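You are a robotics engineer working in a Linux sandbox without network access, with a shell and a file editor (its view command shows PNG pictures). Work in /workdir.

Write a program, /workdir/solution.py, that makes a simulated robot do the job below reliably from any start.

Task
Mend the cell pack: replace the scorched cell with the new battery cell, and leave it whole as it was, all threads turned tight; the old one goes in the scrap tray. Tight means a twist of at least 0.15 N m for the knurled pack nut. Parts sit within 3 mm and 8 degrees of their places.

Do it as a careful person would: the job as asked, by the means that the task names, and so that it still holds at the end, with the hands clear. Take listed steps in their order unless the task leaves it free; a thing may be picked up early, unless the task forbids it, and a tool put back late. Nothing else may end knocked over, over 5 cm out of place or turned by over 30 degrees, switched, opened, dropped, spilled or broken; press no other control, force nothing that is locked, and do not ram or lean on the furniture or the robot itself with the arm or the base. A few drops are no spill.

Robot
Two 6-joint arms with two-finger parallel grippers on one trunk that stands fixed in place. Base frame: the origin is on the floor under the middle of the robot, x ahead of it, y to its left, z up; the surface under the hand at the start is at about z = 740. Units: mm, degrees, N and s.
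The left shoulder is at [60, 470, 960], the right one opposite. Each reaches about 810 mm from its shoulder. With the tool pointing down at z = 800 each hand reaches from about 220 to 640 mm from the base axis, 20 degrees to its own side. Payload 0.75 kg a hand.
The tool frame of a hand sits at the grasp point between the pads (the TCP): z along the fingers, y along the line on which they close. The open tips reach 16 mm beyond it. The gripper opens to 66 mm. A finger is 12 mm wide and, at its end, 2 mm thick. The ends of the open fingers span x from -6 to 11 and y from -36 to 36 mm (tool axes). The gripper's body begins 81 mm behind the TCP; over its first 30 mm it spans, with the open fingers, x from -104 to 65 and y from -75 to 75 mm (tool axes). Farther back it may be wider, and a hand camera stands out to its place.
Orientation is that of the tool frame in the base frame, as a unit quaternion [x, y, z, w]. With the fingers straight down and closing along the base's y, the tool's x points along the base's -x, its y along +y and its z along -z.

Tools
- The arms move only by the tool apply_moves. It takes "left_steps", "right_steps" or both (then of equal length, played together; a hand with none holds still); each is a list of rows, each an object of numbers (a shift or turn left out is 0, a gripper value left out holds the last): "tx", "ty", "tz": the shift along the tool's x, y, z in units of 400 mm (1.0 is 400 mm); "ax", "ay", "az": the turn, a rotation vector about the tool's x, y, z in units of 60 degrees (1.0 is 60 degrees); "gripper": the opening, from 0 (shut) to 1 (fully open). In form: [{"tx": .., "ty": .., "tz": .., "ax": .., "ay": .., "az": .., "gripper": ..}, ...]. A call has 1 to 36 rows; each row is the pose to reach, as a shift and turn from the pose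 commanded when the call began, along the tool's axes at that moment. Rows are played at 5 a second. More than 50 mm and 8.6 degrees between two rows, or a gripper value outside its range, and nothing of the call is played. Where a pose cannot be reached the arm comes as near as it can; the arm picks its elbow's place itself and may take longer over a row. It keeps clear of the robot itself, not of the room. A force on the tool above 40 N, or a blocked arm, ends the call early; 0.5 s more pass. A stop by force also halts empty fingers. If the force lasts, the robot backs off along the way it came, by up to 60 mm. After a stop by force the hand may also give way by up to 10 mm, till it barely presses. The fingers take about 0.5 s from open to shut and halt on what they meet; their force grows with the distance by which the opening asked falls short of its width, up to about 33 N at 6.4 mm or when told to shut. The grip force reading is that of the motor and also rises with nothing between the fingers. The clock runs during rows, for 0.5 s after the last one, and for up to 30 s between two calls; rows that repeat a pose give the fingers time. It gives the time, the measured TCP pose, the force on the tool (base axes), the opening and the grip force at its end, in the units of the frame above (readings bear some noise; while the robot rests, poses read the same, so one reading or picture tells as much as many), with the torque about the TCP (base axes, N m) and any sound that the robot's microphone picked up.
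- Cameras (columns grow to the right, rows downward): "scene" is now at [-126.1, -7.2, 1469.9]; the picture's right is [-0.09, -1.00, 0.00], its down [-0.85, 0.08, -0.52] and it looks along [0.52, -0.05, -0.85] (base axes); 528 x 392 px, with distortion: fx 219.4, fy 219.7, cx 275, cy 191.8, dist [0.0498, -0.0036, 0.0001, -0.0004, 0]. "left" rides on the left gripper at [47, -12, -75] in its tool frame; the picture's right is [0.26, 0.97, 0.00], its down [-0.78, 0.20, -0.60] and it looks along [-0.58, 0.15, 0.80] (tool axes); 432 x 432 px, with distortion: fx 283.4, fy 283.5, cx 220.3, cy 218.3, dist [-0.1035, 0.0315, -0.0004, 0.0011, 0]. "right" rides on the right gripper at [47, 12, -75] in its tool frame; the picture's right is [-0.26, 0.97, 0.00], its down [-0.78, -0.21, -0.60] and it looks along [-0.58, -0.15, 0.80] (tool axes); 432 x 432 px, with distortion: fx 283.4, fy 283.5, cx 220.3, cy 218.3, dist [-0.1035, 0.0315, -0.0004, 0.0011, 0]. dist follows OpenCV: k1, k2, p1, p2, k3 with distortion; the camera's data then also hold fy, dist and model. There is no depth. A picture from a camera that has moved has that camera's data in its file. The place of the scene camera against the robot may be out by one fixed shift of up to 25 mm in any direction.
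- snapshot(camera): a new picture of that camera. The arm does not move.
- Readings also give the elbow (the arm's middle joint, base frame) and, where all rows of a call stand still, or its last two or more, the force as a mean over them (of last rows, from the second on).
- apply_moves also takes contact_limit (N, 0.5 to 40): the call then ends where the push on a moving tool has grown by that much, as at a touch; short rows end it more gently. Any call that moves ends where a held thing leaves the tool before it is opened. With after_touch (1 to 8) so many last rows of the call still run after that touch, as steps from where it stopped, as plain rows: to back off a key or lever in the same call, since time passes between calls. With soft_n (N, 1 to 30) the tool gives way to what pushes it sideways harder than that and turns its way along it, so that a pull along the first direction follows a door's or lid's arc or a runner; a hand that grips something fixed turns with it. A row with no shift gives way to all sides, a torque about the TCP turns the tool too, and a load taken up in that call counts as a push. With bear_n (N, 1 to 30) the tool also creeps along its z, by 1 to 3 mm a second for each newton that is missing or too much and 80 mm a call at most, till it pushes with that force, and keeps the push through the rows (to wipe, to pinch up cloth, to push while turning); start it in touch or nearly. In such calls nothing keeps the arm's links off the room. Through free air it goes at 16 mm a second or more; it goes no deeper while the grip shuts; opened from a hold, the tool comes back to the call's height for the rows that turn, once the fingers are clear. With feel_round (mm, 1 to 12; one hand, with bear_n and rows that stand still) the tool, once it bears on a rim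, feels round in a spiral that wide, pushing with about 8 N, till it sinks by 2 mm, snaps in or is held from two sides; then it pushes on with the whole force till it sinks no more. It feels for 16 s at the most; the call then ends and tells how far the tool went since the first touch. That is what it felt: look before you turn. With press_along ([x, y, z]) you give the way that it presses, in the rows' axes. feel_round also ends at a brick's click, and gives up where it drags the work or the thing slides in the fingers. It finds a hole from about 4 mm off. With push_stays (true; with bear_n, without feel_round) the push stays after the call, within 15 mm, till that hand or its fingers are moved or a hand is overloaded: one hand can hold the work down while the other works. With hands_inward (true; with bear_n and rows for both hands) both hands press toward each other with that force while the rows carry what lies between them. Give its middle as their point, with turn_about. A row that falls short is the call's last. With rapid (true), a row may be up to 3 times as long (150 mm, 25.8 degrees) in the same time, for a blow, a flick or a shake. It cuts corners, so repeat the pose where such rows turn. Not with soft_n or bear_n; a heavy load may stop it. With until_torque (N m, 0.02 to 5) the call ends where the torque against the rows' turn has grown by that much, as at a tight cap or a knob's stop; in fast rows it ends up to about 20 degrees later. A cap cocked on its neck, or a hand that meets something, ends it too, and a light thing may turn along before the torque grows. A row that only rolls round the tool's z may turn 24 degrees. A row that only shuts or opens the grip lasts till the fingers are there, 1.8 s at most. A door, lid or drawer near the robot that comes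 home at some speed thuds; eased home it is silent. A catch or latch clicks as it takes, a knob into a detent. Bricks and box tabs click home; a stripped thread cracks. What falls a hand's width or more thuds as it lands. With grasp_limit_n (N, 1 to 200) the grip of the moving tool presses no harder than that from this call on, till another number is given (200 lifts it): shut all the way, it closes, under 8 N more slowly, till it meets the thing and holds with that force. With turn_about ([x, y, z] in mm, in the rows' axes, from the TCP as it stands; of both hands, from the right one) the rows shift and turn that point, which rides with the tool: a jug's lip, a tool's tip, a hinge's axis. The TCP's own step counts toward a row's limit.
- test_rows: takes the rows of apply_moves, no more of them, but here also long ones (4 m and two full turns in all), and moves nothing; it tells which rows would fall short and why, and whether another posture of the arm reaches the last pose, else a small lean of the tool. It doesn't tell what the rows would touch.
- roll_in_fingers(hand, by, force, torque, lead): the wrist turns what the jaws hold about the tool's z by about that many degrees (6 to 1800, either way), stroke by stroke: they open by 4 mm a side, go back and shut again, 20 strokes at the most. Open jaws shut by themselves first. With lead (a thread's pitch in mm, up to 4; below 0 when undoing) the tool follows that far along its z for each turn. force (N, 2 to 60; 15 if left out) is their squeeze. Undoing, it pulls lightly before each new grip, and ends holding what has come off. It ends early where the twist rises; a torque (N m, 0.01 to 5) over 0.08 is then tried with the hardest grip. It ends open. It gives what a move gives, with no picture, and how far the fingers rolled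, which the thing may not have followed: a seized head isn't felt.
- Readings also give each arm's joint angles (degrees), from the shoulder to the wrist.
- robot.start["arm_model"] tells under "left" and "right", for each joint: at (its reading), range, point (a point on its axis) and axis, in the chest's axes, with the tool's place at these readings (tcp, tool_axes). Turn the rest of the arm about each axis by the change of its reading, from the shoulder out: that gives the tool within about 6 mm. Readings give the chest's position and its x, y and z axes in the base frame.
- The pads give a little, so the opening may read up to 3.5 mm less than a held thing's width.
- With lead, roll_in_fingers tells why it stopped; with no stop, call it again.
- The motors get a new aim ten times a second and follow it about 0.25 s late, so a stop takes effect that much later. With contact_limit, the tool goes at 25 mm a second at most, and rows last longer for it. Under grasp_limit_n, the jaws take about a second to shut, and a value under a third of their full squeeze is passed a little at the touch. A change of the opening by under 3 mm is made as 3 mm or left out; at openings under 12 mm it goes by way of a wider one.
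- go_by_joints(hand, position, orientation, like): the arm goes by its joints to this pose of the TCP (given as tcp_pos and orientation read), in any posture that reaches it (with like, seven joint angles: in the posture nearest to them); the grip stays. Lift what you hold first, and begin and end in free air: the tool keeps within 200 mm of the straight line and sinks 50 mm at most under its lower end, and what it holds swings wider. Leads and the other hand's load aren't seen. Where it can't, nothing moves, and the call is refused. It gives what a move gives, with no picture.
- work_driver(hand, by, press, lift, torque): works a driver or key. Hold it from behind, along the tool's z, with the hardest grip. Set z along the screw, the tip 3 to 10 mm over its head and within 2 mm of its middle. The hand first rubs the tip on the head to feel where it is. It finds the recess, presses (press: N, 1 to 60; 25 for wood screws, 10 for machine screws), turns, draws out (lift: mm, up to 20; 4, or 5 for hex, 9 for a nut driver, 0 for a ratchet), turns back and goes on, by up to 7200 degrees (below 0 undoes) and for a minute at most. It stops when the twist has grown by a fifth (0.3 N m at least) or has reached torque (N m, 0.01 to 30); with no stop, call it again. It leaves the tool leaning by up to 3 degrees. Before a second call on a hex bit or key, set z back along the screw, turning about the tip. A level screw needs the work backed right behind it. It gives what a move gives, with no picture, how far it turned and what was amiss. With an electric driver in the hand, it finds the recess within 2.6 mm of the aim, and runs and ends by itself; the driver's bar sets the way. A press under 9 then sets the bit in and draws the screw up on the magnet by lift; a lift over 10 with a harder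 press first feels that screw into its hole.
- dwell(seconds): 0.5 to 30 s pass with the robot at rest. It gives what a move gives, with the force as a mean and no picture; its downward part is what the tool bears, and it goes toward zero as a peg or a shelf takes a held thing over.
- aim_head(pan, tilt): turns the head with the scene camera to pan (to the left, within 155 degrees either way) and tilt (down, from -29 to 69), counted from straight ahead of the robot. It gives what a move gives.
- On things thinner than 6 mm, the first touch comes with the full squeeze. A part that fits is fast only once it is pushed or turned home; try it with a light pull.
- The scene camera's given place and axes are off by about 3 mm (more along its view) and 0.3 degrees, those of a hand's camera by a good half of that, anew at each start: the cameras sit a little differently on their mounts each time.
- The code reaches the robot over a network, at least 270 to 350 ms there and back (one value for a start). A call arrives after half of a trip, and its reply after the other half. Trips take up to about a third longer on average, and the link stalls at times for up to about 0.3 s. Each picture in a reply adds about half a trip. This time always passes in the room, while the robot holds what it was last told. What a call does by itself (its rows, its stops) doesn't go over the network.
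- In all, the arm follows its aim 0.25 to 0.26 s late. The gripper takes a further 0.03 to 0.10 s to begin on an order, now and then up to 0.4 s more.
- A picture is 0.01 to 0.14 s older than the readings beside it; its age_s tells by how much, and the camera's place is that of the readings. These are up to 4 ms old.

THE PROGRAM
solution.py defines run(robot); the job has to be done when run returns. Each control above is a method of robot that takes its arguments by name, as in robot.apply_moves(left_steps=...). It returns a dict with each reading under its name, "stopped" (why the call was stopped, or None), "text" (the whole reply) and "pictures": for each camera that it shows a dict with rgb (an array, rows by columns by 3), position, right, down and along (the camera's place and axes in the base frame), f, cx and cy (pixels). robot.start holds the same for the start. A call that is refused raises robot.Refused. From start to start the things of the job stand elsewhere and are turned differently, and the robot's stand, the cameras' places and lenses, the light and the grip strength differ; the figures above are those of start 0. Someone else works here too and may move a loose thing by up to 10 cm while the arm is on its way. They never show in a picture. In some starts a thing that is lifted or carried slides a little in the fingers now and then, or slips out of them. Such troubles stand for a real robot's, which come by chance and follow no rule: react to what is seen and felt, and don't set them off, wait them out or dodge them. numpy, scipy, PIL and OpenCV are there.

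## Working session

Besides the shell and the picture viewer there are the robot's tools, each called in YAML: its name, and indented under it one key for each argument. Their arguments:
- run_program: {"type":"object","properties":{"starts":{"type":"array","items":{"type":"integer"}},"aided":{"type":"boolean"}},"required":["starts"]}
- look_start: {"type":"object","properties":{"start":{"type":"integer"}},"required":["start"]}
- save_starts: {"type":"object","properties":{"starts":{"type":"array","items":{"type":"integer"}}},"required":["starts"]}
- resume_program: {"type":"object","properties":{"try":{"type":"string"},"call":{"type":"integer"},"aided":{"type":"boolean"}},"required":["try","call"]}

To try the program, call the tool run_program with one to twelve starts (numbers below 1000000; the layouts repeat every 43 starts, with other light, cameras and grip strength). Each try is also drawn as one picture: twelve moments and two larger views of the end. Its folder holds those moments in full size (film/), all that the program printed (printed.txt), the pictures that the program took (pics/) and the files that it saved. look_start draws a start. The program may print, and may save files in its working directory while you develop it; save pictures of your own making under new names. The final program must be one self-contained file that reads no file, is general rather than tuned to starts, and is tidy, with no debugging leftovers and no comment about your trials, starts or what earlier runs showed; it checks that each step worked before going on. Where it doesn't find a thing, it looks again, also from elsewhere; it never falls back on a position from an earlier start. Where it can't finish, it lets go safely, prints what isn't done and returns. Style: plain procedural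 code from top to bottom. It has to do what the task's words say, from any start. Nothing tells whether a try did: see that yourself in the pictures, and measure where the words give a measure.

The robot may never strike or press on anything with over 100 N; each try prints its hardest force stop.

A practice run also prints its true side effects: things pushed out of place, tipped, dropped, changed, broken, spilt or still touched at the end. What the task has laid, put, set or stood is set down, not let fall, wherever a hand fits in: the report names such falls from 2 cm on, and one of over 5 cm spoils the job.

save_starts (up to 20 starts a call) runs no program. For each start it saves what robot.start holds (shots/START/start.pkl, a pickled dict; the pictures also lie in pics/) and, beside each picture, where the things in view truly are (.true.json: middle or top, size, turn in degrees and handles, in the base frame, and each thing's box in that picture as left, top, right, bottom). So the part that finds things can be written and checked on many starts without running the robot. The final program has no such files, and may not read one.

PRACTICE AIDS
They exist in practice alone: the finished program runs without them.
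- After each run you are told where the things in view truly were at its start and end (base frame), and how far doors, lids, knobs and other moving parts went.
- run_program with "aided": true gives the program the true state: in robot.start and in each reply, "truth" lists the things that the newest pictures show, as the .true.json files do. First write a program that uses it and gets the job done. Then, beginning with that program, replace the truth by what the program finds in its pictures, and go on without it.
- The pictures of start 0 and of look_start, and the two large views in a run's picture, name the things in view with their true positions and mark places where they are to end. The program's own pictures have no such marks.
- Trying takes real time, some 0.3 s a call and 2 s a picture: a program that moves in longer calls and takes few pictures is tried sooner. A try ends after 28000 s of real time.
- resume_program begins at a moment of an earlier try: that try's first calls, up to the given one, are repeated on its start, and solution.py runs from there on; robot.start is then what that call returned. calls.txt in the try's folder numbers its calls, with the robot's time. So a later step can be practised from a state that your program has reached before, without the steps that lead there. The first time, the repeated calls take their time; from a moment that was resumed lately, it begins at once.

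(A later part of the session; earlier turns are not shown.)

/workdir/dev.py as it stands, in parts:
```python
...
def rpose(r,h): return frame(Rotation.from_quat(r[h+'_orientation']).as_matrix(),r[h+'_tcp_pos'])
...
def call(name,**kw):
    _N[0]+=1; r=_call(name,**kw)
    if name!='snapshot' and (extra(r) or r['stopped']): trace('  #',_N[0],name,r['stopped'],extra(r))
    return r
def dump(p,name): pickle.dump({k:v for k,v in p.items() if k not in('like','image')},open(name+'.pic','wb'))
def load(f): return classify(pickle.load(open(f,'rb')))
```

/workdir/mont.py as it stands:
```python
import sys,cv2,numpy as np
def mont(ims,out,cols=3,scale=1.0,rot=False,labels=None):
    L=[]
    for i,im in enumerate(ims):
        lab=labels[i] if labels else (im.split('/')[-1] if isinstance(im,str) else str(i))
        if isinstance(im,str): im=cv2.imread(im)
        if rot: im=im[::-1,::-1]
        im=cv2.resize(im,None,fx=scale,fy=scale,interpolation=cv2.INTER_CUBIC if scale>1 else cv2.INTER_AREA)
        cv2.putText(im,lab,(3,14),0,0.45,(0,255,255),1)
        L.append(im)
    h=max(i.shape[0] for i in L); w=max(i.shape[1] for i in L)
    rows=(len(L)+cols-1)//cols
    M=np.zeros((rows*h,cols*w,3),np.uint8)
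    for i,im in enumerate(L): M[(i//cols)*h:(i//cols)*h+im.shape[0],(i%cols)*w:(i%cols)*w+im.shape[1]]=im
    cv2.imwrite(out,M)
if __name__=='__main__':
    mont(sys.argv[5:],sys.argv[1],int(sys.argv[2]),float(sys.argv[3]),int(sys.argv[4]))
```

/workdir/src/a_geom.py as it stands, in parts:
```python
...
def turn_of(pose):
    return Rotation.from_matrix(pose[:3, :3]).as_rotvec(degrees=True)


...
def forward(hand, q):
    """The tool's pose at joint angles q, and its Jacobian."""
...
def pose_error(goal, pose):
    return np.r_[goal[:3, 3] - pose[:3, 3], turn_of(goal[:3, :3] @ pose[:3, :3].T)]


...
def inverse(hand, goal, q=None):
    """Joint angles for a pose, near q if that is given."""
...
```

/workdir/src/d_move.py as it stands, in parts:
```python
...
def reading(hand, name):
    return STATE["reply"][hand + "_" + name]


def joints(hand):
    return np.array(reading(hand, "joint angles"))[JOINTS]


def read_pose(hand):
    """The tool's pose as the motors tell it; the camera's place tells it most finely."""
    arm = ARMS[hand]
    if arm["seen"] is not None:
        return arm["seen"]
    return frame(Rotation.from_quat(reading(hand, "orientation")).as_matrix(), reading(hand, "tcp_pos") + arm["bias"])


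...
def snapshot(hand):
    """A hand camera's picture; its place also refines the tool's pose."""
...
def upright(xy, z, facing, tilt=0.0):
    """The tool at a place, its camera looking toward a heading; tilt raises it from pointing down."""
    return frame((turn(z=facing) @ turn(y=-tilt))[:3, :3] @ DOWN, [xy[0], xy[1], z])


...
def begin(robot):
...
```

View /workdir/start0/pics/000_scene.png

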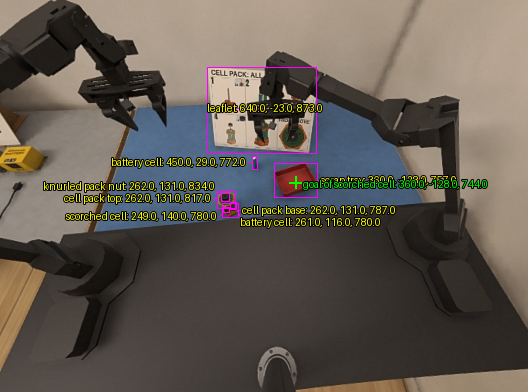

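```bash
cd /workdir && cat ov.py && python3 ov.py; ls runs/013_start1 runs/013_start1/pics; cat shots/1/pics/*scene*.true.json | head -c 3000; ls shots/1 shots/1/pics
```

```text
import json,pickle,glob,numpy as np
for s in range(40):
    try: d=pickle.load(open(f'shots/{s}/start.pkl','rb'))
    except: continue
    seen={}
    for c in ['scene','left','right']:
        for t in json.load(open(f'shots/{s}/pics/000_{c}.true.json'))['things']:
            seen[(t['name'],tuple(t.get('centre',t.get('top'))))]=t
    print(s, 'sh',d['arm_model']['left']['point'][1],d['arm_model']['right']['point'][1],d['chest position'],d['head pan, tilt'],d['pictures']['scene']['position'],d['pictures']['scene']['f'],d['pictures']['left']['f'])
    print('    ','; '.join(f"{k[0].replace('cell pack ','')} {[int(x) for x in k[1]]} y{t['yaw']:.0f} t{t.get('tilt')}" for k,t in seen.items() if k[0] not in('scrap','cell pack top','knurled pack nut')))
0 sh [60.0, 470.0, 0.0] [60.0, -470.0, 0.0] [0.2, 0.0, 960.0] [-5.1, 58.6] [-126.1   -7.2 1469.9] 219.4 283.4
     base [262, 131, 787] y-125 t0; battery cell [261, 116, 780] y-125 t0; battery cell [450, 29, 772] y130 t0; scorched cell [249, 140, 780] y-125 t0; scrap tray [360, -128, 757] y106 t0; leaflet [640, -23, 873] y-101 t0
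1 sh [60.0, 470.0, 0.0] [60.0, -470.0, 0.0] [0.0, -0.0, 960.1] [-8.0, 48.6] [-113.2  -13.2 1485.2] 250.2 283.4
     base [332, -8, 787] y-92 t0; battery cell [339, -22, 780] y-92 t0; battery cell [338, 161, 772] y-91 t0; scorched cell [316, -8, 780] y-92 t0; scrap tray [382, -201, 757] y-50 t0; leaflet [626, -51, 873] y-97 t0
2 sh [60.0, 470.0, 0.0] [60.0, -470.0, 0.0] [0.1, -0.1, 960.0] [-22.2, 48.9] [-119.5  -35.8 1484.9] 234.3 283.4
     base [363, 88, 787] y-26 t0; battery cell [355, 101, 780] y-26 t0; battery cell [331, -66, 772] y-6 t0; scorched cell [357, 74, 780] y-26 t0; leaflet [564, -88, 873] y-93 t0; scrap tray [263, -221, 757] y-80 t0
3 sh [60.0, 470.0, 0.0] [60.0, -470.0, 0.0] [0.2, -0.1, 959.8] [-12.0, 55.9] [-123.7  -17.8 1473.9] 222.4 283.4
     base [327, 57, 787] y-82 t0; battery cell [337, 45, 780] y-82 t0; battery cell [333, 71, 780] y-82 t0; battery cell [218, 142, 772] y-4 t0; scorched cell [312, 55, 780] y-82 t0; scrap tray [416, -91, 757] y-69 t0; leaflet [661, -60, 873] y-75 t0
4 sh [60.0, 470.0, 0.0] [60.0, -470.0, 0.0] [0.0, 0.1, 960.1] [-5.8, 50.5] [-115.    -9.3 1482.2] 193.5 283.4
     base [436, -21, 787] y-35 t0; battery cell [429, -7, 780] y-35 t0; battery cell [305, -110, 772] y118 t0; scorched cell [427, -34, 780] y-35 t0; leaflet [613, -27, 873] y-91 t0; scrap tray [408, -303, 757] y-121 t0
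5 sh [60.0, 470.0, 0.0] [60.0, -470.0, 0.0] [0.1, -0.1, 960.0] [36.4, 49.1] [-131.2   55.9 1484.5] 254.3 283.4
     base [309, 252, 787] y-72 t0; battery cell [332, 346, 772] y-15 t0; scorched cell [294, 247, 780] y-72 t0; scrap tray [284, 92, 757] y-38 t0; leaflet [424, 515, 873] y-36 t0
6 sh [60.0, 470.0, 0.0] [60.0, -470.0, 0.0] [-0.0, 0.1, 960.0] [-23.7, 47.1] [-118.5  -38.8 1487.9] 222.4 283.4
     base [328, 24, 787] y-79 t0; battery cell [333, 39, 780] y-79 t0; battery cell [439, -45, 772] y-79 t0; scorched cell [313, 21, 780] y-79 t0; scrap tray [296, -158, 757] y-47 t0; leaflet [577, -45, 873] y-94 t0
7 sh [60.0, 470.0, 0.0] [60.0, -470.0, 0.0] [-0.2, -0.0, 960.1] [-1.1, 65.8] [-1.3720e+02 -1.3000e+00  1.4603e+03] 234.2 283.4
     base [357, 40, 787] y-95 t0; battery cell [364, 26, 780] y-95 t0; battery cell [366, 53, 780] y-95 t0; battery cell [447, 211, 772] y-14 t0; scorched cell [342, 41, 780] y-95 t0; scrap tray [372, -216, 757] y-89 t0; leaflet [617, -57, 873] y-98 t0
8 sh [60.0, 470.0, 0.0] [60.0, -470.0, 0.0] [0.1, 0.0, 960.0] [-7.5, 55.8] [-122.4  -11.2 1473.9] 274.9 283.4
     base [381, 106, 787] y-77 t0; battery cell [392, 95, 780] y-77 t0; battery cell [200, 62, 772] y28 t0; scorched cell [366, 103, 780] y-77 t0; scrap tray [362, -93, 757] y124 t0; leaflet [633, -36, 873] y-86 t0
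9 sh [60.0, 470.0, 0.0] [60.0, -470.0, 0.0] [-0.1, -0.1, 960.0] [7.2, 63.3] [-133.6    9.3 1463.5] 262.9 283.4
     base [263, 119, 787] y-79 t0; battery cell [414, 282, 772] y-125 t0; scorched cell [248, 116, 780] y-79 t0; scrap tray [360, -12, 757] y-80 t0; leaflet [638, 89, 873] y-98 t0
10 sh [60.0, 470.0, 0.0] [60.0, -470.0, 0.0] [-0.1, -0.0, 960.0] [-28.6, 42.9] [-118.2  -48.5 1495. ] 233.8 283.4
     base [461, -108, 787] y-121 t0; battery cell [460, -123, 780] y-121 t0; battery cell [376, -144, 772] y104 t0; scorched cell [447, -100, 780] y-121 t0; scrap tray [347, -280, 757] y-87 t0; leaflet [671, -80, 873] y-96 t0
11 sh [60.0, 470.0, 0.0] [60.0, -470.0, 0.0] [-0.1, -0.1, 960.0] [-23.2, 51.6] [-123.4  -35.9 1480.3] 271.7 283.4
     base [264, -3, 787] y-57 t0; battery cell [266, 67, 772] y-51 t0; scorched cell [251, -11, 780] y-57 t0; scrap tray [353, -183, 757] y-109 t0; leaflet [656, 42, 873] y-82 t0
12 sh [60.0, 470.0, 0.0] [60.0, -470.0, 0.0] [0.1, -0.1, 960.1] [24.2, 60.8] [-135.9   31.9 1466.8] 235.7 283.4
     base [312, 217, 787] y-67 t0; battery cell [324, 207, 780] y-67 t0; battery cell [313, 232, 780] y-67 t0; battery cell [204, 78, 772] y-43 t0; scorched cell [297, 211, 780] y-67 t0; scrap tray [286, -30, 757] y-170 t0; leaflet [598, 115, 873] y-86 t0
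13 sh [60.0, 470.0, 0.0] [60.0, -470.0, 0.0] [-0.1, -0.2, 960.0] [-29.6, 42.4] [-118.5  -50.3 1496. ] 208.5 283.4
     base [409, -46, 787] y-160 t0; battery cell [399, -58, 780] y-160 t0; battery cell [424, -49, 780] y-160 t0; battery cell [440, 33, 772] y71 t0; scorched cell [404, -31, 780] y-160 t0; scrap tray [398, -252, 757] y-111 t0; leaflet [645, -64, 873] y-98 t0
14 sh [60.0, 470.0, 0.0] [60.0, -470.0, 0.0] [0.0, -0.0, 959.9] [17.1, 53.5] [-122.4   26.  1477.5] 195.2 283.4
     base [291, -24, 787] y-59 t0; battery cell [362, 164, 772] y-72 t0; scorched cell [277, -32, 780] y-59 t0; scrap tray [477, 45, 757] y-42 t0; leaflet [694, 53, 873] y-86 t0
15 sh [60.0, 470.0, 0.0] [60.0, -470.0, 0.0] [-0.0, -0.0, 959.9] [-13.5, 47.3] [-113.3  -22.4 1487.4] 232.8 283.4
     base [436, -118, 787] y-132 t0; battery cell [432, -133, 780] y-132 t0; battery cell [450, -113, 780] y-132 t0; battery cell [314, -110, 772] y-17 t0; scorched cell [424, -107, 780] y-132 t0; scrap tray [317, -301, 757] y-89 t0; leaflet [674, 22, 873] y-110 t0
16 sh [60.0, 470.0, 0.0] [60.0, -470.0, 0.0] [-0.1, 0.1, 960.1] [-13.6, 48.6] [-114.9  -22.3 1485.3] 220.9 283.4
     base [430, 77, 787] y-148 t0; battery cell [423, 63, 780] y-148 t0; battery cell [321, -26, 772] y135 t0; scorched cell [422, 90, 780] y-148 t0; scrap tray [382, -226, 757] y-75 t0; leaflet [615, -85, 873] y-89 t0
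17 sh [60.0, 470.0, 0.0] [60.0, -470.0, 0.0] [-0.1, -0.1, 960.0] [-14.4, 68.3] [-143.4  -16.3 1457.4] 205.9 283.4
     base [383, 94, 787] y-144 t0; battery cell [377, 80, 780] y-144 t0; battery cell [370, -58, 772] y122 t0; scorched cell [374, 107, 780] y-144 t0; scrap tray [314, -236, 757] y-101 t0; leaflet [637, -132, 873] y-80 t0
18 sh [60.0, 470.0, 0.0] [60.0, -470.0, 0.0] [-0.0, -0.0, 960.0] [-3.0, 53.7] [-119.    -4.5 1477.1] 199.8 283.4
     base [287, 95, 787] y-82 t0; battery cell [433, -164, 772] y163 t0; scorched cell [272, 93, 780] y-82 t0; scrap tray [309, -86, 757] y48 t0; leaflet [608, 35, 873] y-85 t0
19 sh [60.0, 470.0, 0.0] [60.0, -470.0, 0.0] [-0.1, 0.2, 960.0] [-6.7, 46.3] [-110.2  -11.4 1489. ] 229.5 283.4
     base [403, 63, 787] y-79 t0; battery cell [413, 51, 780] y-79 t0; battery cell [408, 77, 780] y-79 t0; battery cell [309, -46, 772] y106 t0; scorched cell [388, 60, 780] y-79 t0; scrap tray [431, -119, 757] y63 t0; leaflet [715, -141, 873] y-95 t0
20 sh [60.0, 470.0, 0.0] [60.0, -470.0, 0.0] [0.2, 0.0, 959.9] [7.1, 59.1] [-127.1   10.  1469.1] 260.2 283.4
     base [305, 47, 787] y-123 t0; battery cell [305, 32, 780] y-123 t0; battery cell [437, 153, 772] y99 t0; scorched cell [292, 56, 780] y-123 t0; scrap tray [340, -233, 757] y-120 t0; leaflet [670, 78, 873] y-103 t0
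21 sh [60.0, 470.0, 0.0] [60.0, -470.0, 0.0] [0.0, -0.1, 959.9] [1.1, 65.5] [-1.3670e+02  1.4000e+00  1.4607e+03] 230.8 283.4
     base [324, -82, 787] y-48 t0; battery cell [321, -67, 780] y-48 t0; battery cell [407, -109, 772] y-131 t0; scorched cell [313, -92, 780] y-48 t0; scrap tray [293, -248, 757] y-110 t0; leaflet [644, 13, 873] y-74 t0
22 sh [60.0, 470.0, 0.0] [60.0, -470.0, 0.0] [0.1, -0.1, 959.9] [-10.3, 56.7] [-124.4  -15.  1472.6] 203.3 283.4
     base [438, 67, 787] y-37 t0; battery cell [432, 81, 780] y-37 t0; battery cell [368, 66, 772] y-170 t0; scorched cell [429, 54, 780] y-37 t0; scrap tray [422, -91, 757] y176 t0; leaflet [634, -57, 873] y-86 t0
23 sh [60.0, 470.0, 0.0] [60.0, -470.0, 0.0] [0.1, 0.1, 959.9] [-10.1, 48.9] [-114.   -16.6 1484.8] 207.7 283.4
     base [438, -8, 787] y-25 t0; battery cell [429, 5, 780] y-25 t0; battery cell [300, -27, 772] y-177 t0; scorched cell [431, -22, 780] y-25 t0; scrap tray [437, -154, 757] y19 t0; leaflet [670, -20, 873] y-91 t0
24 sh [60.0, 470.0, 0.0] [60.0, -470.0, 0.0] [0.0, -0.0, 959.9] [-23.8, 49.3] [-121.1  -37.8 1484.1] 224.9 283.4
     base [360, -54, 787] y-107 t0; battery cell [364, -69, 780] y-107 t0; battery cell [372, -44, 780] y-107 t0; battery cell [468, 52, 772] y146 t0; scorched cell [346, -50, 780] y-107 t0; scrap tray [411, -233, 757] y-106 t0
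25 sh [60.0, 470.0, 0.0] [60.0, -470.0, 0.0] [0.1, -0.0, 960.0] [0.2, 47.8] [-1.1130e+02  3.0000e-01  1.4866e+03] 215.0 283.4
     base [417, 67, 787] y-56 t0; battery cell [431, 60, 780] y-56 t0; battery cell [416, 82, 780] y-56 t0; battery cell [389, 168, 772] y-89 t0; scorched cell [404, 58, 780] y-56 t0; scrap tray [296, -229, 757] y-101 t0; leaflet [647, 48, 873] y-76 t0
26 sh [60.0, 470.0, 0.0] [60.0, -470.0, 0.0] [0.0, 0.1, 959.8] [2.1, 58.6] [-125.8    3.  1469.9] 226.4 283.4
     base [334, 55, 787] y-107 t0; battery cell [337, 40, 780] y-107 t0; battery cell [345, 66, 780] y-107 t0; battery cell [462, 167, 772] y-128 t0; scorched cell [319, 60, 780] y-107 t0; scrap tray [530, -99, 757] y-23 t0
27 sh [60.0, 470.0, 0.0] [60.0, -470.0, 0.0] [-0.1, -0.0, 959.9] [-0.6, 43.7] [-1.0660e+02 -1.1000e+00  1.4937e+03] 210.1 283.4
     base [424, -43, 787] y-62 t0; battery cell [437, -51, 780] y-62 t0; battery cell [425, -28, 780] y-62 t0; battery cell [371, 182, 772] y-175 t0; scorched cell [411, -50, 780] y-62 t0; scrap tray [525, -259, 757] y-87 t0; leaflet [757, -13, 873] y-74 t0
28 sh [60.0, 470.0, 0.0] [60.0, -470.0, 0.0] [-0.2, -0.1, 959.8] [-9.3, 55.5] [-122.4  -13.9 1474.4] 269.1 283.4
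     base [485, 56, 787] y-136 t0; battery cell [481, 41, 780] y-136 t0; battery cell [445, -34, 772] y8 t0; scorched cell [474, 67, 780] y-136 t0; scrap tray [429, -220, 757] y-124 t0
29 sh [60.0, 470.0, 0.0] [60.0, -470.0, 0.0] [0.0, -0.1, 960.0] [-1.4, 58.4] [-125.5   -2.  1470.2] 214.3 283.4
     base [242, 70, 787] y-41 t0; battery cell [331, 43, 772] y96 t0; scorched cell [232, 58, 780] y-41 t0; scrap tray [351, -107, 757] y-178 t0; leaflet [603, -110, 873] y-96 t0
30 sh [60.0, 470.0, 0.0] [60.0, -470.0, 0.0] [0.1, 0.1, 959.9] [-20.5, 62.6] [-136.7  -26.3 1464.4] 260.3 283.4
     base [410, 112, 787] y-65 t0; battery cell [422, 103, 780] y-65 t0; battery cell [411, 128, 780] y-65 t0; battery cell [363, 36, 772] y150 t0; scorched cell [396, 106, 780] y-65 t0; scrap tray [355, -261, 757] y-89 t0; leaflet [704, -75, 873] y-101 t0
31 sh [60.0, 470.0, 0.0] [60.0, -470.0, 0.0] [-0.1, 0.1, 960.2] [-4.5, 53.1] [-118.2   -7.  1478. ] 269.7 283.4
     base [263, 55, 787] y-12 t0; battery cell [251, 66, 780] y-12 t0; battery cell [422, 141, 772] y-135 t0; scorched cell [260, 40, 780] y-12 t0; leaflet [589, 350, 873] y-59 t0; scrap tray [486, -3, 757] y-74 t0
32 sh [60.0, 470.0, 0.0] [60.0, -470.0, 0.0] [0.2, -0.1, 959.9] [-21.2, 49.7] [-119.9  -33.8 1483.4] 240.5 283.4
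     base [354, -13, 787] y-90 t0; battery cell [361, -27, 780] y-90 t0; battery cell [361, 0, 780] y-90 t0; battery cell [363, -235, 772] y74 t0; scorched cell [338, -13, 780] y-90 t0; scrap tray [495, -317, 757] y-65 t0; leaflet [708, 28, 873] y-87 t0
33 sh [60.0, 470.0, 0.0] [60.0, -470.0, 0.0] [0.0, 0.1, 960.0] [13.1, 59.5] [-129.1   18.  1468.7] 208.9 283.4
     base [359, 23, 787] y-80 t0; battery cell [369, 11, 780] y-80 t0; battery cell [365, 37, 780] y-80 t0; battery cell [415, 95, 772] y-129 t0; scorched cell [344, 20, 780] y-80 t0; leaflet [500, 260, 873] y-44 t0; scrap tray [512, -34, 757] y-31 t0
34 sh [60.0, 470.0, 0.0] [60.0, -470.0, 0.0] [-0.1, -0.1, 960.0] [-18.9, 64.1] [-138.2  -23.5 1462.5] 239.8 283.4
     base [383, 14, 787] y-98 t0; battery cell [392, 26, 780] y-98 t0; battery cell [451, -29, 772] y21 t0; scorched cell [367, 16, 780] y-98 t0; scrap tray [428, -191, 757] y155 t0; leaflet [679, -117, 873] y-82 t0
35 sh [60.0, 470.0, 0.0] [60.0, -470.0, 0.0] [0.0, -0.2, 959.9] [3.2, 52.7] [-117.5    5.  1478.7] 219.2 283.4
     base [337, 99, 787] y-112 t0; battery cell [339, 83, 780] y-112 t0; battery cell [349, 108, 780] y-112 t0; battery cell [349, 195, 772] y17 t0; scorched cell [322, 104, 780] y-112 t0; leaflet [503, 332, 873] y-48 t0; scrap tray [502, -117, 757] y-43 t0
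36 sh [60.0, 470.0, 0.0] [60.0, -470.0, 0.0] [0.0, 0.1, 960.2] [9.5, 52.9] [-118.9   14.7 1478.4] 236.3 283.4
     base [445, 82, 787] y-111 t0; battery cell [448, 67, 780] y-111 t0; battery cell [367, 12, 772] y90 t0; scorched cell [431, 88, 780] y-111 t0; scrap tray [498, -215, 757] y-105 t0; leaflet [696, 111, 873] y-80 t0
37 sh [60.0, 470.0, 0.0] [60.0, -470.0, 0.0] [0.0, -0.2, 960.0] [-4.7, 54.1] [-119.5   -7.3 1476.6] 244.1 283.4
     base [433, 82, 787] y-78 t0; battery cell [444, 70, 780] y-78 t0; battery cell [438, 96, 780] y-78 t0; battery cell [549, 151, 772] y-145 t0; scorched cell [418, 78, 780] y-78 t0; scrap tray [455, -260, 757] y-69 t0; leaflet [717, 90, 873] y-101 t0
38 sh [60.0, 470.0, 0.0] [60.0, -470.0, 0.0] [0.1, 0.0, 959.9] [8.7, 48.5] [-113.2   14.3 1485.4] 274.6 283.4
     base [397, 43, 787] y-114 t0; battery cell [398, 27, 780] y-114 t0; battery cell [468, 105, 772] y50 t0; scorched cell [382, 49, 780] y-114 t0; scrap tray [331, -164, 757] y-101 t0; leaflet [656, 122, 873] y-72 t0
39 sh [60.0, 470.0, 0.0] [60.0, -470.0, 0.0] [-0.0, -0.2, 959.9] [-15.6, 49.7] [-117.   -25.1 1483.4] 273.1 283.4
     base [319, 72, 787] y-84 t0; battery cell [328, 59, 780] y-84 t0; battery cell [325, 86, 780] y-84 t0; battery cell [478, 57, 772] y72 t0; scorched cell [303, 70, 780] y-84 t0; scrap tray [404, -114, 757] y-32 t0; leaflet [618, -128, 873] y-88 t0
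runs/013_start1:
calls.txt
d45.png
d70.png
d90.png
film
film.png
held.pkl
o.txt
pics
printed.txt
solution.py
v45.pic
v70.pic
v90.pic

runs/013_start1/pics:
060_left.json
060_left.png
065_right.json
065_right.png
067_right.json
067_right.png
070_right.json
070_right.png
074_right.json
074_right.png
077_right.json
077_right.png
079_right.json
079_right.png
081_right.json
081_right.png
084_right.json
084_right.png
086_right.json
086_right.png
088_right.json
088_right.png
091_right.json
091_right.png
093_right.json
093_right.png
095_right.json
095_right.png
098_right.json
098_right.png
100_right.json
100_right.png
102_left.json
102_left.png
105_left.json
105_left.png
107_left.json
107_left.png
111_left.json
111_left.png
113_right.json
113_right.png
114_scene.json
114_scene.png
{"time_s": 0.0, "things": [{"name": "cell pack base", "centre": [332.0, -8.0, 787.0], "size": [64.0, 55.0, 94.0], "yaw": -92.0, "tilt": 0, "foot_top_z": [740.0, 833.0], "box": [245, 233, 264, 249]}, {"name": "battery cell", "centre": [339.0, -22.0, 780.0], "size": [18.0, 18.0, 65.0], "yaw": -92.0, "tilt": 0, "foot_top_z": [748.0, 813.0]}, {"name": "battery cell", "centre": [338.0, 161.0, 772.0], "size": [18.0, 18.0, 65.0], "yaw": -91.0, "tilt": 0, "foot_top_z": [740.0, 805.0], "box": [197, 234, 207, 248]}, {"name": "cell pack top", "centre": [332.0, -8.0, 817.0], "size": [64.0, 55.0, 20.0], "yaw": -92.0, "tilt": 0, "foot_top_z": [807.0, 827.0], "box": [243, 221, 263, 238]}, {"name": "knurled pack nut", "centre": [332.0, -8.0, 834.0], "size": [26.0, 26.0, 14.0], "yaw": -92.0, "tilt": 0, "foot_top_z": [827.0, 841.0], "box": [248, 221, 257, 230]}, {"name": "scorched cell", "centre": [316.0, -8.0, 780.0], "size": [18.0, 18.0, 65.0], "yaw": -92.0, "tilt": 0, "foot_top_z": [748.0, 813.0], "box": [251, 237, 257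, 244]}, {"name": "scrap", "top": [382.0, -201.0, 744.0], "size": [134.0, 104.0], "yaw": -50.0}, {"name": "scrap tray", "centre": [382.0, -201.0, 757.0], "size": [140.0, 110.0, 35.0], "yaw": -50.0, "tilt": 0, "foot_top_z": [740.0, 775.0], "box": [283, 198, 329, 242]}, {"name": "leaflet", "centre": [626.0, -51.0, 873.0], "size": [420.0, 193.0, 265.0], "yaw": -97.0, "tilt": 0, "foot_top_z": [740.0, 1005.0], "box": [201, 115, 313, 197]}]}shots/1:
pics
start.pkl

shots/1/pics:
000_left.json
000_left.png
000_left.true.json
000_right.json
000_right.png
000_right.true.json
000_scene.json
000_scene.png
000_scene.true.json
```

```bash
cd /workdir && cat > solution.py <<'E'
import sys; sys.path.insert(0,'/workdir')
exec(open('/workdir/dev.py').read())
def raw(h,aim,n=1):
    arm=ARMS[h]; step=inv(arm['aim'])@aim
    v=np.r_[step[:3,3]/400,turn_of(step)/60]
    n=max(n,int(max(norm(v[:3])*400/30,norm(v[3:])*60/8))+1)
    call('apply_moves',**{h+'_steps':[dict(zip(("tx","ty","tz","ax","ay","az"),map(float,v*k/n))) for k in range(1,n+1)]})
    arm['aim']=aim
def run(robot):
    begin(robot); h='left'; snapshot(h); ARMS[h]['aim']=read_pose(h)
    L=[]
    for G in (upright([400,60],900,-50),upright([300,200],900,-50)):
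        raw(h,G); q0=inverse(h,G)
        seq=list(np.arange(0,1.51,.15))+list(np.arange(1.35,-1.51,-.15))+list(np.arange(-1.35,1.01,.15))+[1.0]*3
        for s in seq:
            qc=q0+s*np.array([.5,1,1,1,1,1])
            raw(h,forward(h,qc)[0]); T=rpose(STATE['reply'],h); snapshot(h)
            L.append((s,qc,inverse(h,read_pose(h),joints(h)),joints(h),inverse(h,T,joints(h)),q0,T,read_pose(h),reading(h,'wrist_force')))
    pickle.dump(L,open('hys.pkl','wb'))
E
```

```text
(no output)
```

run_program:
  starts: [1,4]
  aided: true

```text
start 1: the program ran to its end; ended at 170 s after 203 calls; force stops 0; side effects: none; picture: runs/014_start1/film.png
truly, at the start (base frame, mm): cell pack base middle [332.0, -8.0, 787.0], turned -92.0 degrees; battery cell middle [339.0, -22.0, 780.0], turned -92.0 degrees; battery cell middle [338.0, 161.0, 772.0], turned -91.0 degrees; cell pack top middle [332.0, -8.0, 817.0], turned -92.0 degrees; knurled pack nut middle [332.0, -8.0, 834.0], turned -92.0 degrees; scorched cell middle [316.0, -8.0, 780.0], turned -92.0 degrees; scrap top [382.0, -201.0, 744.0], turned -50.0 degrees; scrap tray middle [382.0, -201.0, 757.0], turned -50.0 degrees; leaflet middle [626.0, -51.0, 873.0], turned -97.0 degrees
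truly, at the end (base frame, mm): cell pack base middle [332.0, -8.0, 787.0], turned -92.0 degrees; battery cell middle [339.0, -22.0, 780.0], turned -92.0 degrees; battery cell middle [340.0, 5.0, 780.0], turned -92.0 degrees; battery cell middle [338.0, 161.0, 772.0], turned -91.0 degrees; cell pack top middle [332.0, -8.0, 817.0], turned -92.0 degrees; knurled pack nut middle [332.0, -8.0, 834.0], turned -92.0 degrees; scorched cell middle [316.0, -8.0, 780.0], turned -92.0 degrees; scrap top [382.0, -201.0, 744.0], turned -50.0 degrees; scrap tray middle [382.0, -201.0, 757.0], turned -50.0 degrees; leaflet middle [626.0, -51.0, 873.0], turned -97.0 degrees

start 4: the program ran to its end; ended at 177 s after 203 calls; force stops 0; side effects: none; picture: runs/014_start4/film.png
truly, at the start (base frame, mm): cell pack base middle [436.0, -21.0, 787.0], turned -35.0 degrees; battery cell middle [429.0, -7.0, 780.0], turned -35.0 degrees; battery cell middle [305.0, -110.0, 772.0], turned 118.0 degrees; cell pack top middle [436.0, -21.0, 817.0], turned -35.0 degrees; knurled pack nut middle [436.0, -21.0, 834.0], turned -35.0 degrees; scorched cell middle [427.0, -34.0, 780.0], turned -35.0 degrees; scrap top [408.0, -303.0, 744.0], turned -121.0 degrees; leaflet middle [613.0, -27.0, 873.0], turned -91.0 degrees; scrap tray middle [408.0, -303.0, 757.0], turned -121.0 degrees
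truly, at the end (base frame, mm): cell pack base middle [436.0, -21.0, 787.0], turned -35.0 degrees; battery cell middle [451.0, -23.0, 780.0], turned -35.0 degrees; battery cell middle [429.0, -7.0, 780.0], turned -35.0 degrees; battery cell middle [305.0, -110.0, 772.0], turned 118.0 degrees; cell pack top middle [436.0, -21.0, 817.0], turned -35.0 degrees; knurled pack nut middle [436.0, -21.0, 834.0], turned -35.0 degrees; scorched cell middle [427.0, -34.0, 780.0], turned -35.0 degrees; scrap top [408.0, -303.0, 744.0], turned -121.0 degrees; scrap tray middle [408.0, -303.0, 757.0], turned -121.0 degrees; leaflet middle [613.0, -27.0, 873.0], turned -91.0 degrees
```

```bash
cd /workdir && python3 -c "import matplotlib; print(matplotlib.__version__)"; nproc; cat > plot.py <<'E'
import cv2,numpy as np
COL=[(200,0,0),(0,140,0),(0,0,220),(0,150,200),(200,0,200),(150,150,0),(0,0,0)]
def panel(curves,title='',w=300,h=220):
    im=np.full((h,w,3),255,np.uint8)
    X=np.concatenate([np.asarray(c[0],float) for c in curves]); Y=np.concatenate([np.asarray(c[1],float) for c in curves])
    x0,x1,y0,y1=X.min(),X.max()+1e-9,Y.min(),Y.max()+1e-9
    for k,c in enumerate(curves):
        P=np.c_[35+(np.asarray(c[0])-x0)/(x1-x0)*(w-45),h-15-(np.asarray(c[1])-y0)/(y1-y0)*(h-35)].astype(np.int32)
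        cv2.polylines(im,[P],False,COL[k%7],1,cv2.LINE_AA)
        for p in P: cv2.circle(im,tuple(int(v) for v in p),2,COL[k%7],-1)
    for t,p in ((f'{y1:.2f}',(0,22)),(f'{y0:.2f}',(0,h-15)),(f'{x0:.2f}',(30,h-2)),(f'{x1:.2f}',(w-45,h-2)),(title,(60,12))): cv2.putText(im,t,p,0,.37,(0,0,0),1)
    cv2.rectangle(im,(0,0),(w-1,h-1),(180,180,180)); return im
def sheet(P,cols,out):
    while len(P)%cols: P.append(P[0]*0+255)
    cv2.imwrite(out,np.vstack([np.hstack(P[i:i+cols]) for i in range(0,len(P),cols)]))
E
cat > x.py <<'E'
exec(open('dev.py').read()); from plot import *
P=[]
for r in ('014_start1','014_start4'):
  A=pickle.load(open(f'runs/{r}/hys.pkl','rb')); n=len(A)//2
  for L in (A[:n],A[n:]):
    for j in range(6):
        c=[l[1][j]-l[5][j] for l in L]
        P.append(panel([(c,[l[k][j]-l[5][j] for l in L]) for k in (2,3)]+[(c,c)],f'{r} j{j}',250,220))
sheet(P,6,'pics/p.png')
E
python3 x.py
```

```text
2Traceback (most recent call last):
  File "<string>", line 1, in <module>
    import matplotlib; print(matplotlib.__version__)
    ^^^^^^^^^^^^^^^^^
ModuleNotFoundError: No module named 'matplotlib'
```

View /workdir/pics/p.png

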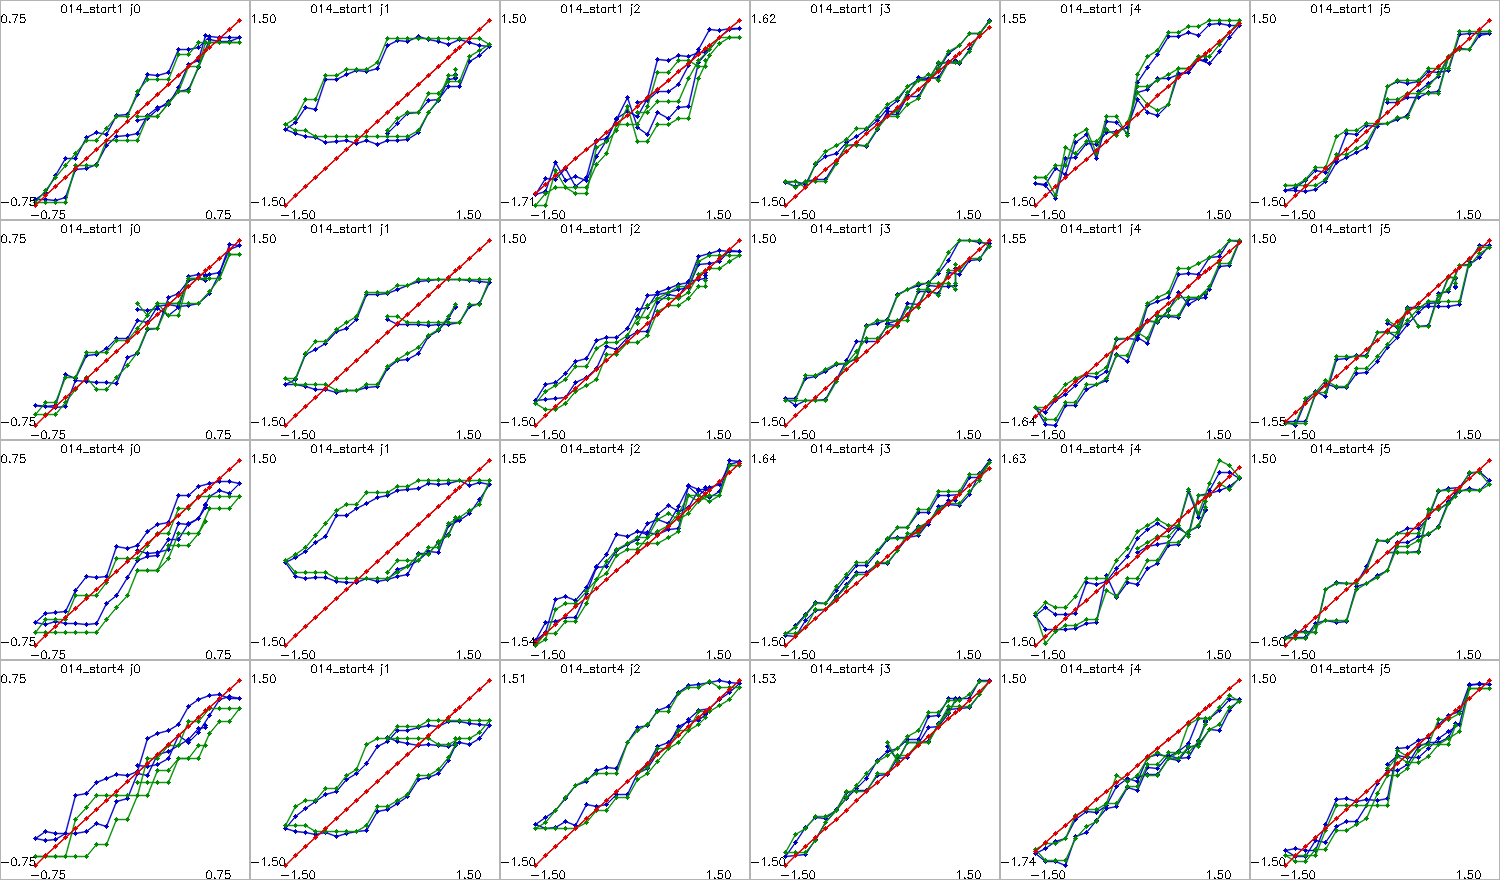

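```bash
cd /workdir && python3 -c "
import pickle,numpy as np
d=pickle.load(open('shots/1/start.pkl','rb'))
for h in ('left','right'): print(d['arm_model'][h])
Z=[]
for s in range(40):
    d=pickle.load(open(f'shots/{s}/start.pkl','rb')); Z.append(list(d['left_tcp_pos'])+list(d['right_tcp_pos']))
print(np.min(Z,0),np.max(Z,0))
print(d['text'][:1500])
"; ls runs/013_start1/film; tail -5 runs/013_start1/o.txt
```

```text
{'at': [53.77, 25.25, 0.0, 60.47, 0.05, 95.22, 53.43], 'range': [[-175.0, 175.0], [-104.0, 70.0], [0.0, 0.0], [2.0, 178.0], [-175.0, 175.0], [-105.0, 126.0], [-175.0, 175.0]], 'point': [[60.0, 470.0, -48.1], [60.0, 470.0, 0.0], [60.0, 470.0, 0.0], [167.5, 323.3, 245.9], [285.3, 162.4, 260.9], [344.3, 82.0, 268.3], [343.2, 83.3, 163.6]], 'axis': [[0.0, 0.0, -1.0], [0.8067, 0.591, 0.0], [0.0, 0.0, 0.0], [0.8067, 0.591, 0.0], [-0.5893, 0.8044, -0.0746], [0.8067, 0.5909, -0.0008], [0.0103, -0.0127, 0.9999]], 'slides': [False, False, False, False, False, False, False], 'tcp': [342.3, 84.5, 68.6], 'tool_axes': [[-0.9999, 0.0052, 0.0096], [0.0053, 0.9999, 0.0126], [-0.0095, 0.0127, -0.9999]]}
{'at': [49.99, 6.26, 0.0, 73.94, 0.15, 100.51, 49.75], 'range': [[-175.0, 175.0], [-104.0, 70.0], [0.0, 0.0], [2.0, 178.0], [-175.0, 175.0], [-105.0, 126.0], [-175.0, 175.0]], 'point': [[60.0, -470.0, -48.0], [60.0, -470.0, 0.0], [60.0, -470.0, 0.0], [119.1, -399.6, 291.7], [245.8, -248.6, 325.7], [309.2, -173.2, 342.8], [308.1, -174.0, 238.0]], 'axis': [[0.0, 0.0, 1.0], [-0.7659, 0.6429, 0.0], [0.0, 0.0, 0.0], [-0.7659, 0.6429, 0.0], [0.6336, 0.7547, 0.1702], [-0.7662, 0.6426, 0.0025], [-0.0099, -0.0079, -0.9999]], 'slides': [False, False, False, False, False, False, False], 'tcp': [307.3, -174.7, 143.0], 'tool_axes': [[-1.0, -0.0038, 0.0092], [-0.0039, 1.0, -0.0079], [-0.0091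, -0.0079, -0.9999]]}
[ 279.7   13.6  980.6  263.8 -335.6  980.6] [ 460.6  449.7 1113.2  393.4   34.2 1110.8]
time: 0.0
left_tcp_pos: [293.6, 197.2, 1103.5]
left_orientation: [0.001, 1.0, 0.005, -0.006]
left_wrist_force: [-1.0, 0.7, 0.5]
left_moment: [-0.05, 0.0, 0.04]
left_width: 65.9
left_gripper_force: 0.1
left_joint angles: [49.4, 1.1, 0.0, 80.4, 0.2, 99.4, 49.2]
left_elbow: [102.8, 419.9, 1259.0]
right_tcp_pos: [345.2, -70.9, 1021.7]
right_orientation: [-0.002, 1.0, -0.007, -0.004]
right_wrist_force: [-1.1, -0.5, -1.3]
right_moment: [0.0, -0.01, -0.02]
right_width: 65.9
right_gripper_force: 0.0
right_joint angles: [54.5, 28.4, 0.0, 56.6, 0.0, 96.0, 54.2]
right_elbow: [173.0, -310.9, 1196.0]
chest position: [-0.0, -0.2, 959.9]
chest axes: [[1.0, 0.0, 0.0], [0.0, 1.0, 0.0], [0.0, 0.0, 1.0]]
head pan, tilt: [-15.6, 49.7]
00_48s.png
01_55s.png
02_62s.png
03_69s.png
04_74s.png
05_79s.png
06_79s.png
07_84s.png
08_91s.png
09_96s.png
10_97s.png
11_98s.png
95.2 CHECKPOINT held 41
95.2   # 42 test_rows None ['every row is in reach']
95.2 every row is in reach
95.2   # 43 test_rows None ['every row is in reach']
95.2 every row is in reach
```

View /workdir/runs/013_start1/film.png

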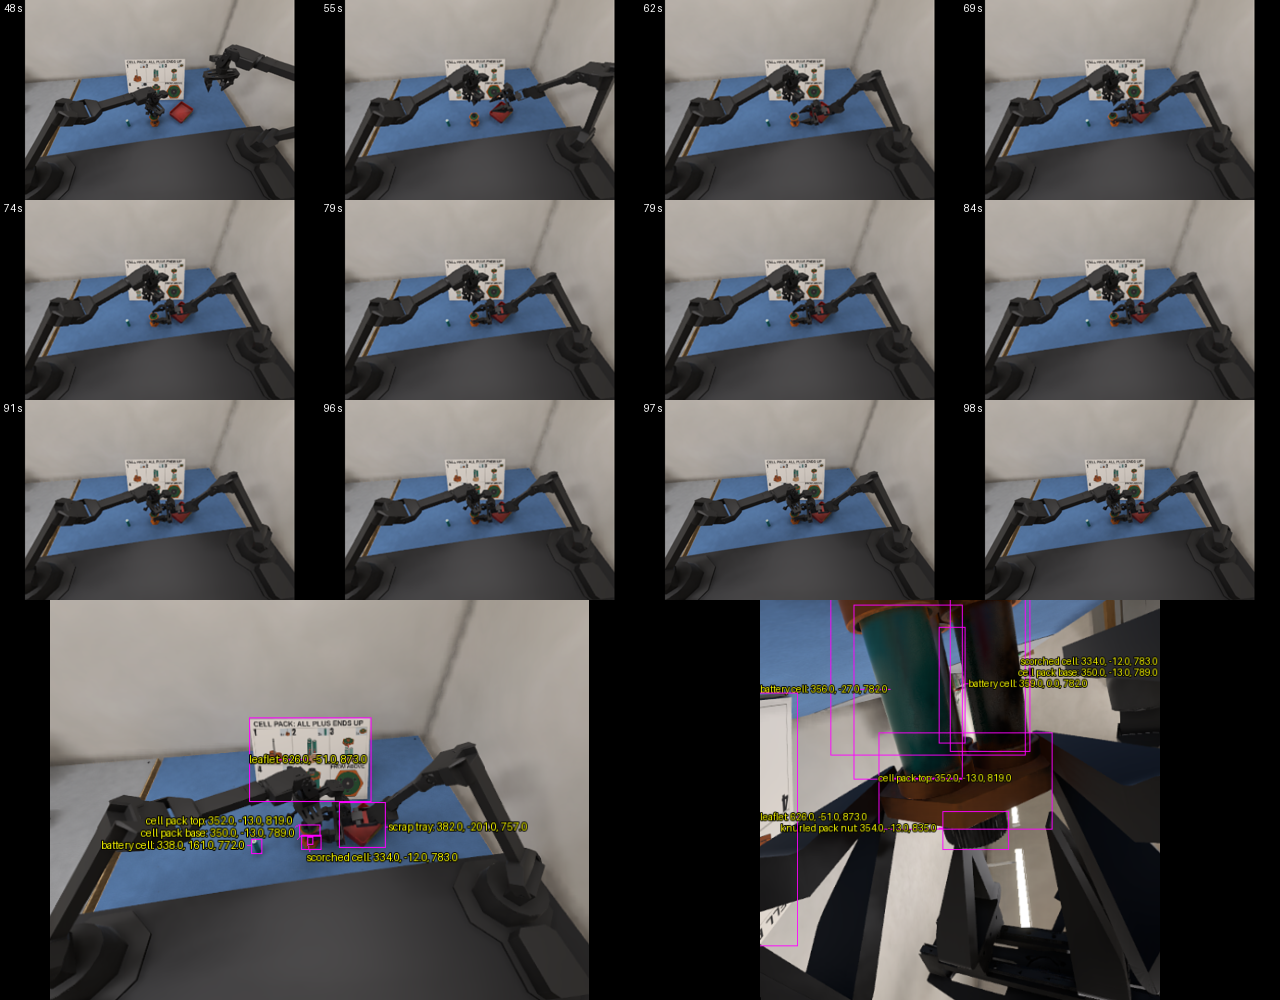

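```bash
cd /workdir; for r in 014_start1 014_start4; do ls -l --time-style=full-iso runs/$r | awk '{print $7,$9}'; ls -l --time-style=full-iso runs/$r/pics | awk '{print $7,$9}' | sed -n '2p;$p'; done; cat > x.py <<'E'
exec(open('dev.py').read()); from plot import *
P=[]
for r in ('014_start1','014_start4'):
  A=pickle.load(open(f'runs/{r}/hys.pkl','rb')); n=len(A)
  E=np.array([pose_error(l[6],l[7]) for l in A])
  P.append(panel([(range(n),E[:,k]) for k in range(3)]+[(range(n),[l[0] for l in A])],r,700,300))
  P.append(panel([(range(n),E[:,k]) for k in range(3,6)],r,700,300))
sheet(P,2,'pics/p.png')
E
python3 x.py
```

```text
 
00:00:00.000000000 calls.txt
10:10:18.224345380 film
00:00:00.000000000 film.png
10:10:02.042205144 hys.pkl
10:05:28.268333151 o.txt
10:10:02.031006766 pics
10:05:27.841316551 printed.txt
10:05:27.311975212 solution.py
00:00:00.000000000 000_left.json
00:00:00.000000000 230_left.png
 
00:00:00.000000000 calls.txt
10:10:22.312345553 film
00:00:00.000000000 film.png
10:10:05.599060459 hys.pkl
10:05:28.488333160 o.txt
10:10:05.586879640 pics
10:05:28.078630971 printed.txt
10:05:27.608726434 solution.py
00:00:00.000000000 000_left.json
00:00:00.000000000 232_left.png
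```

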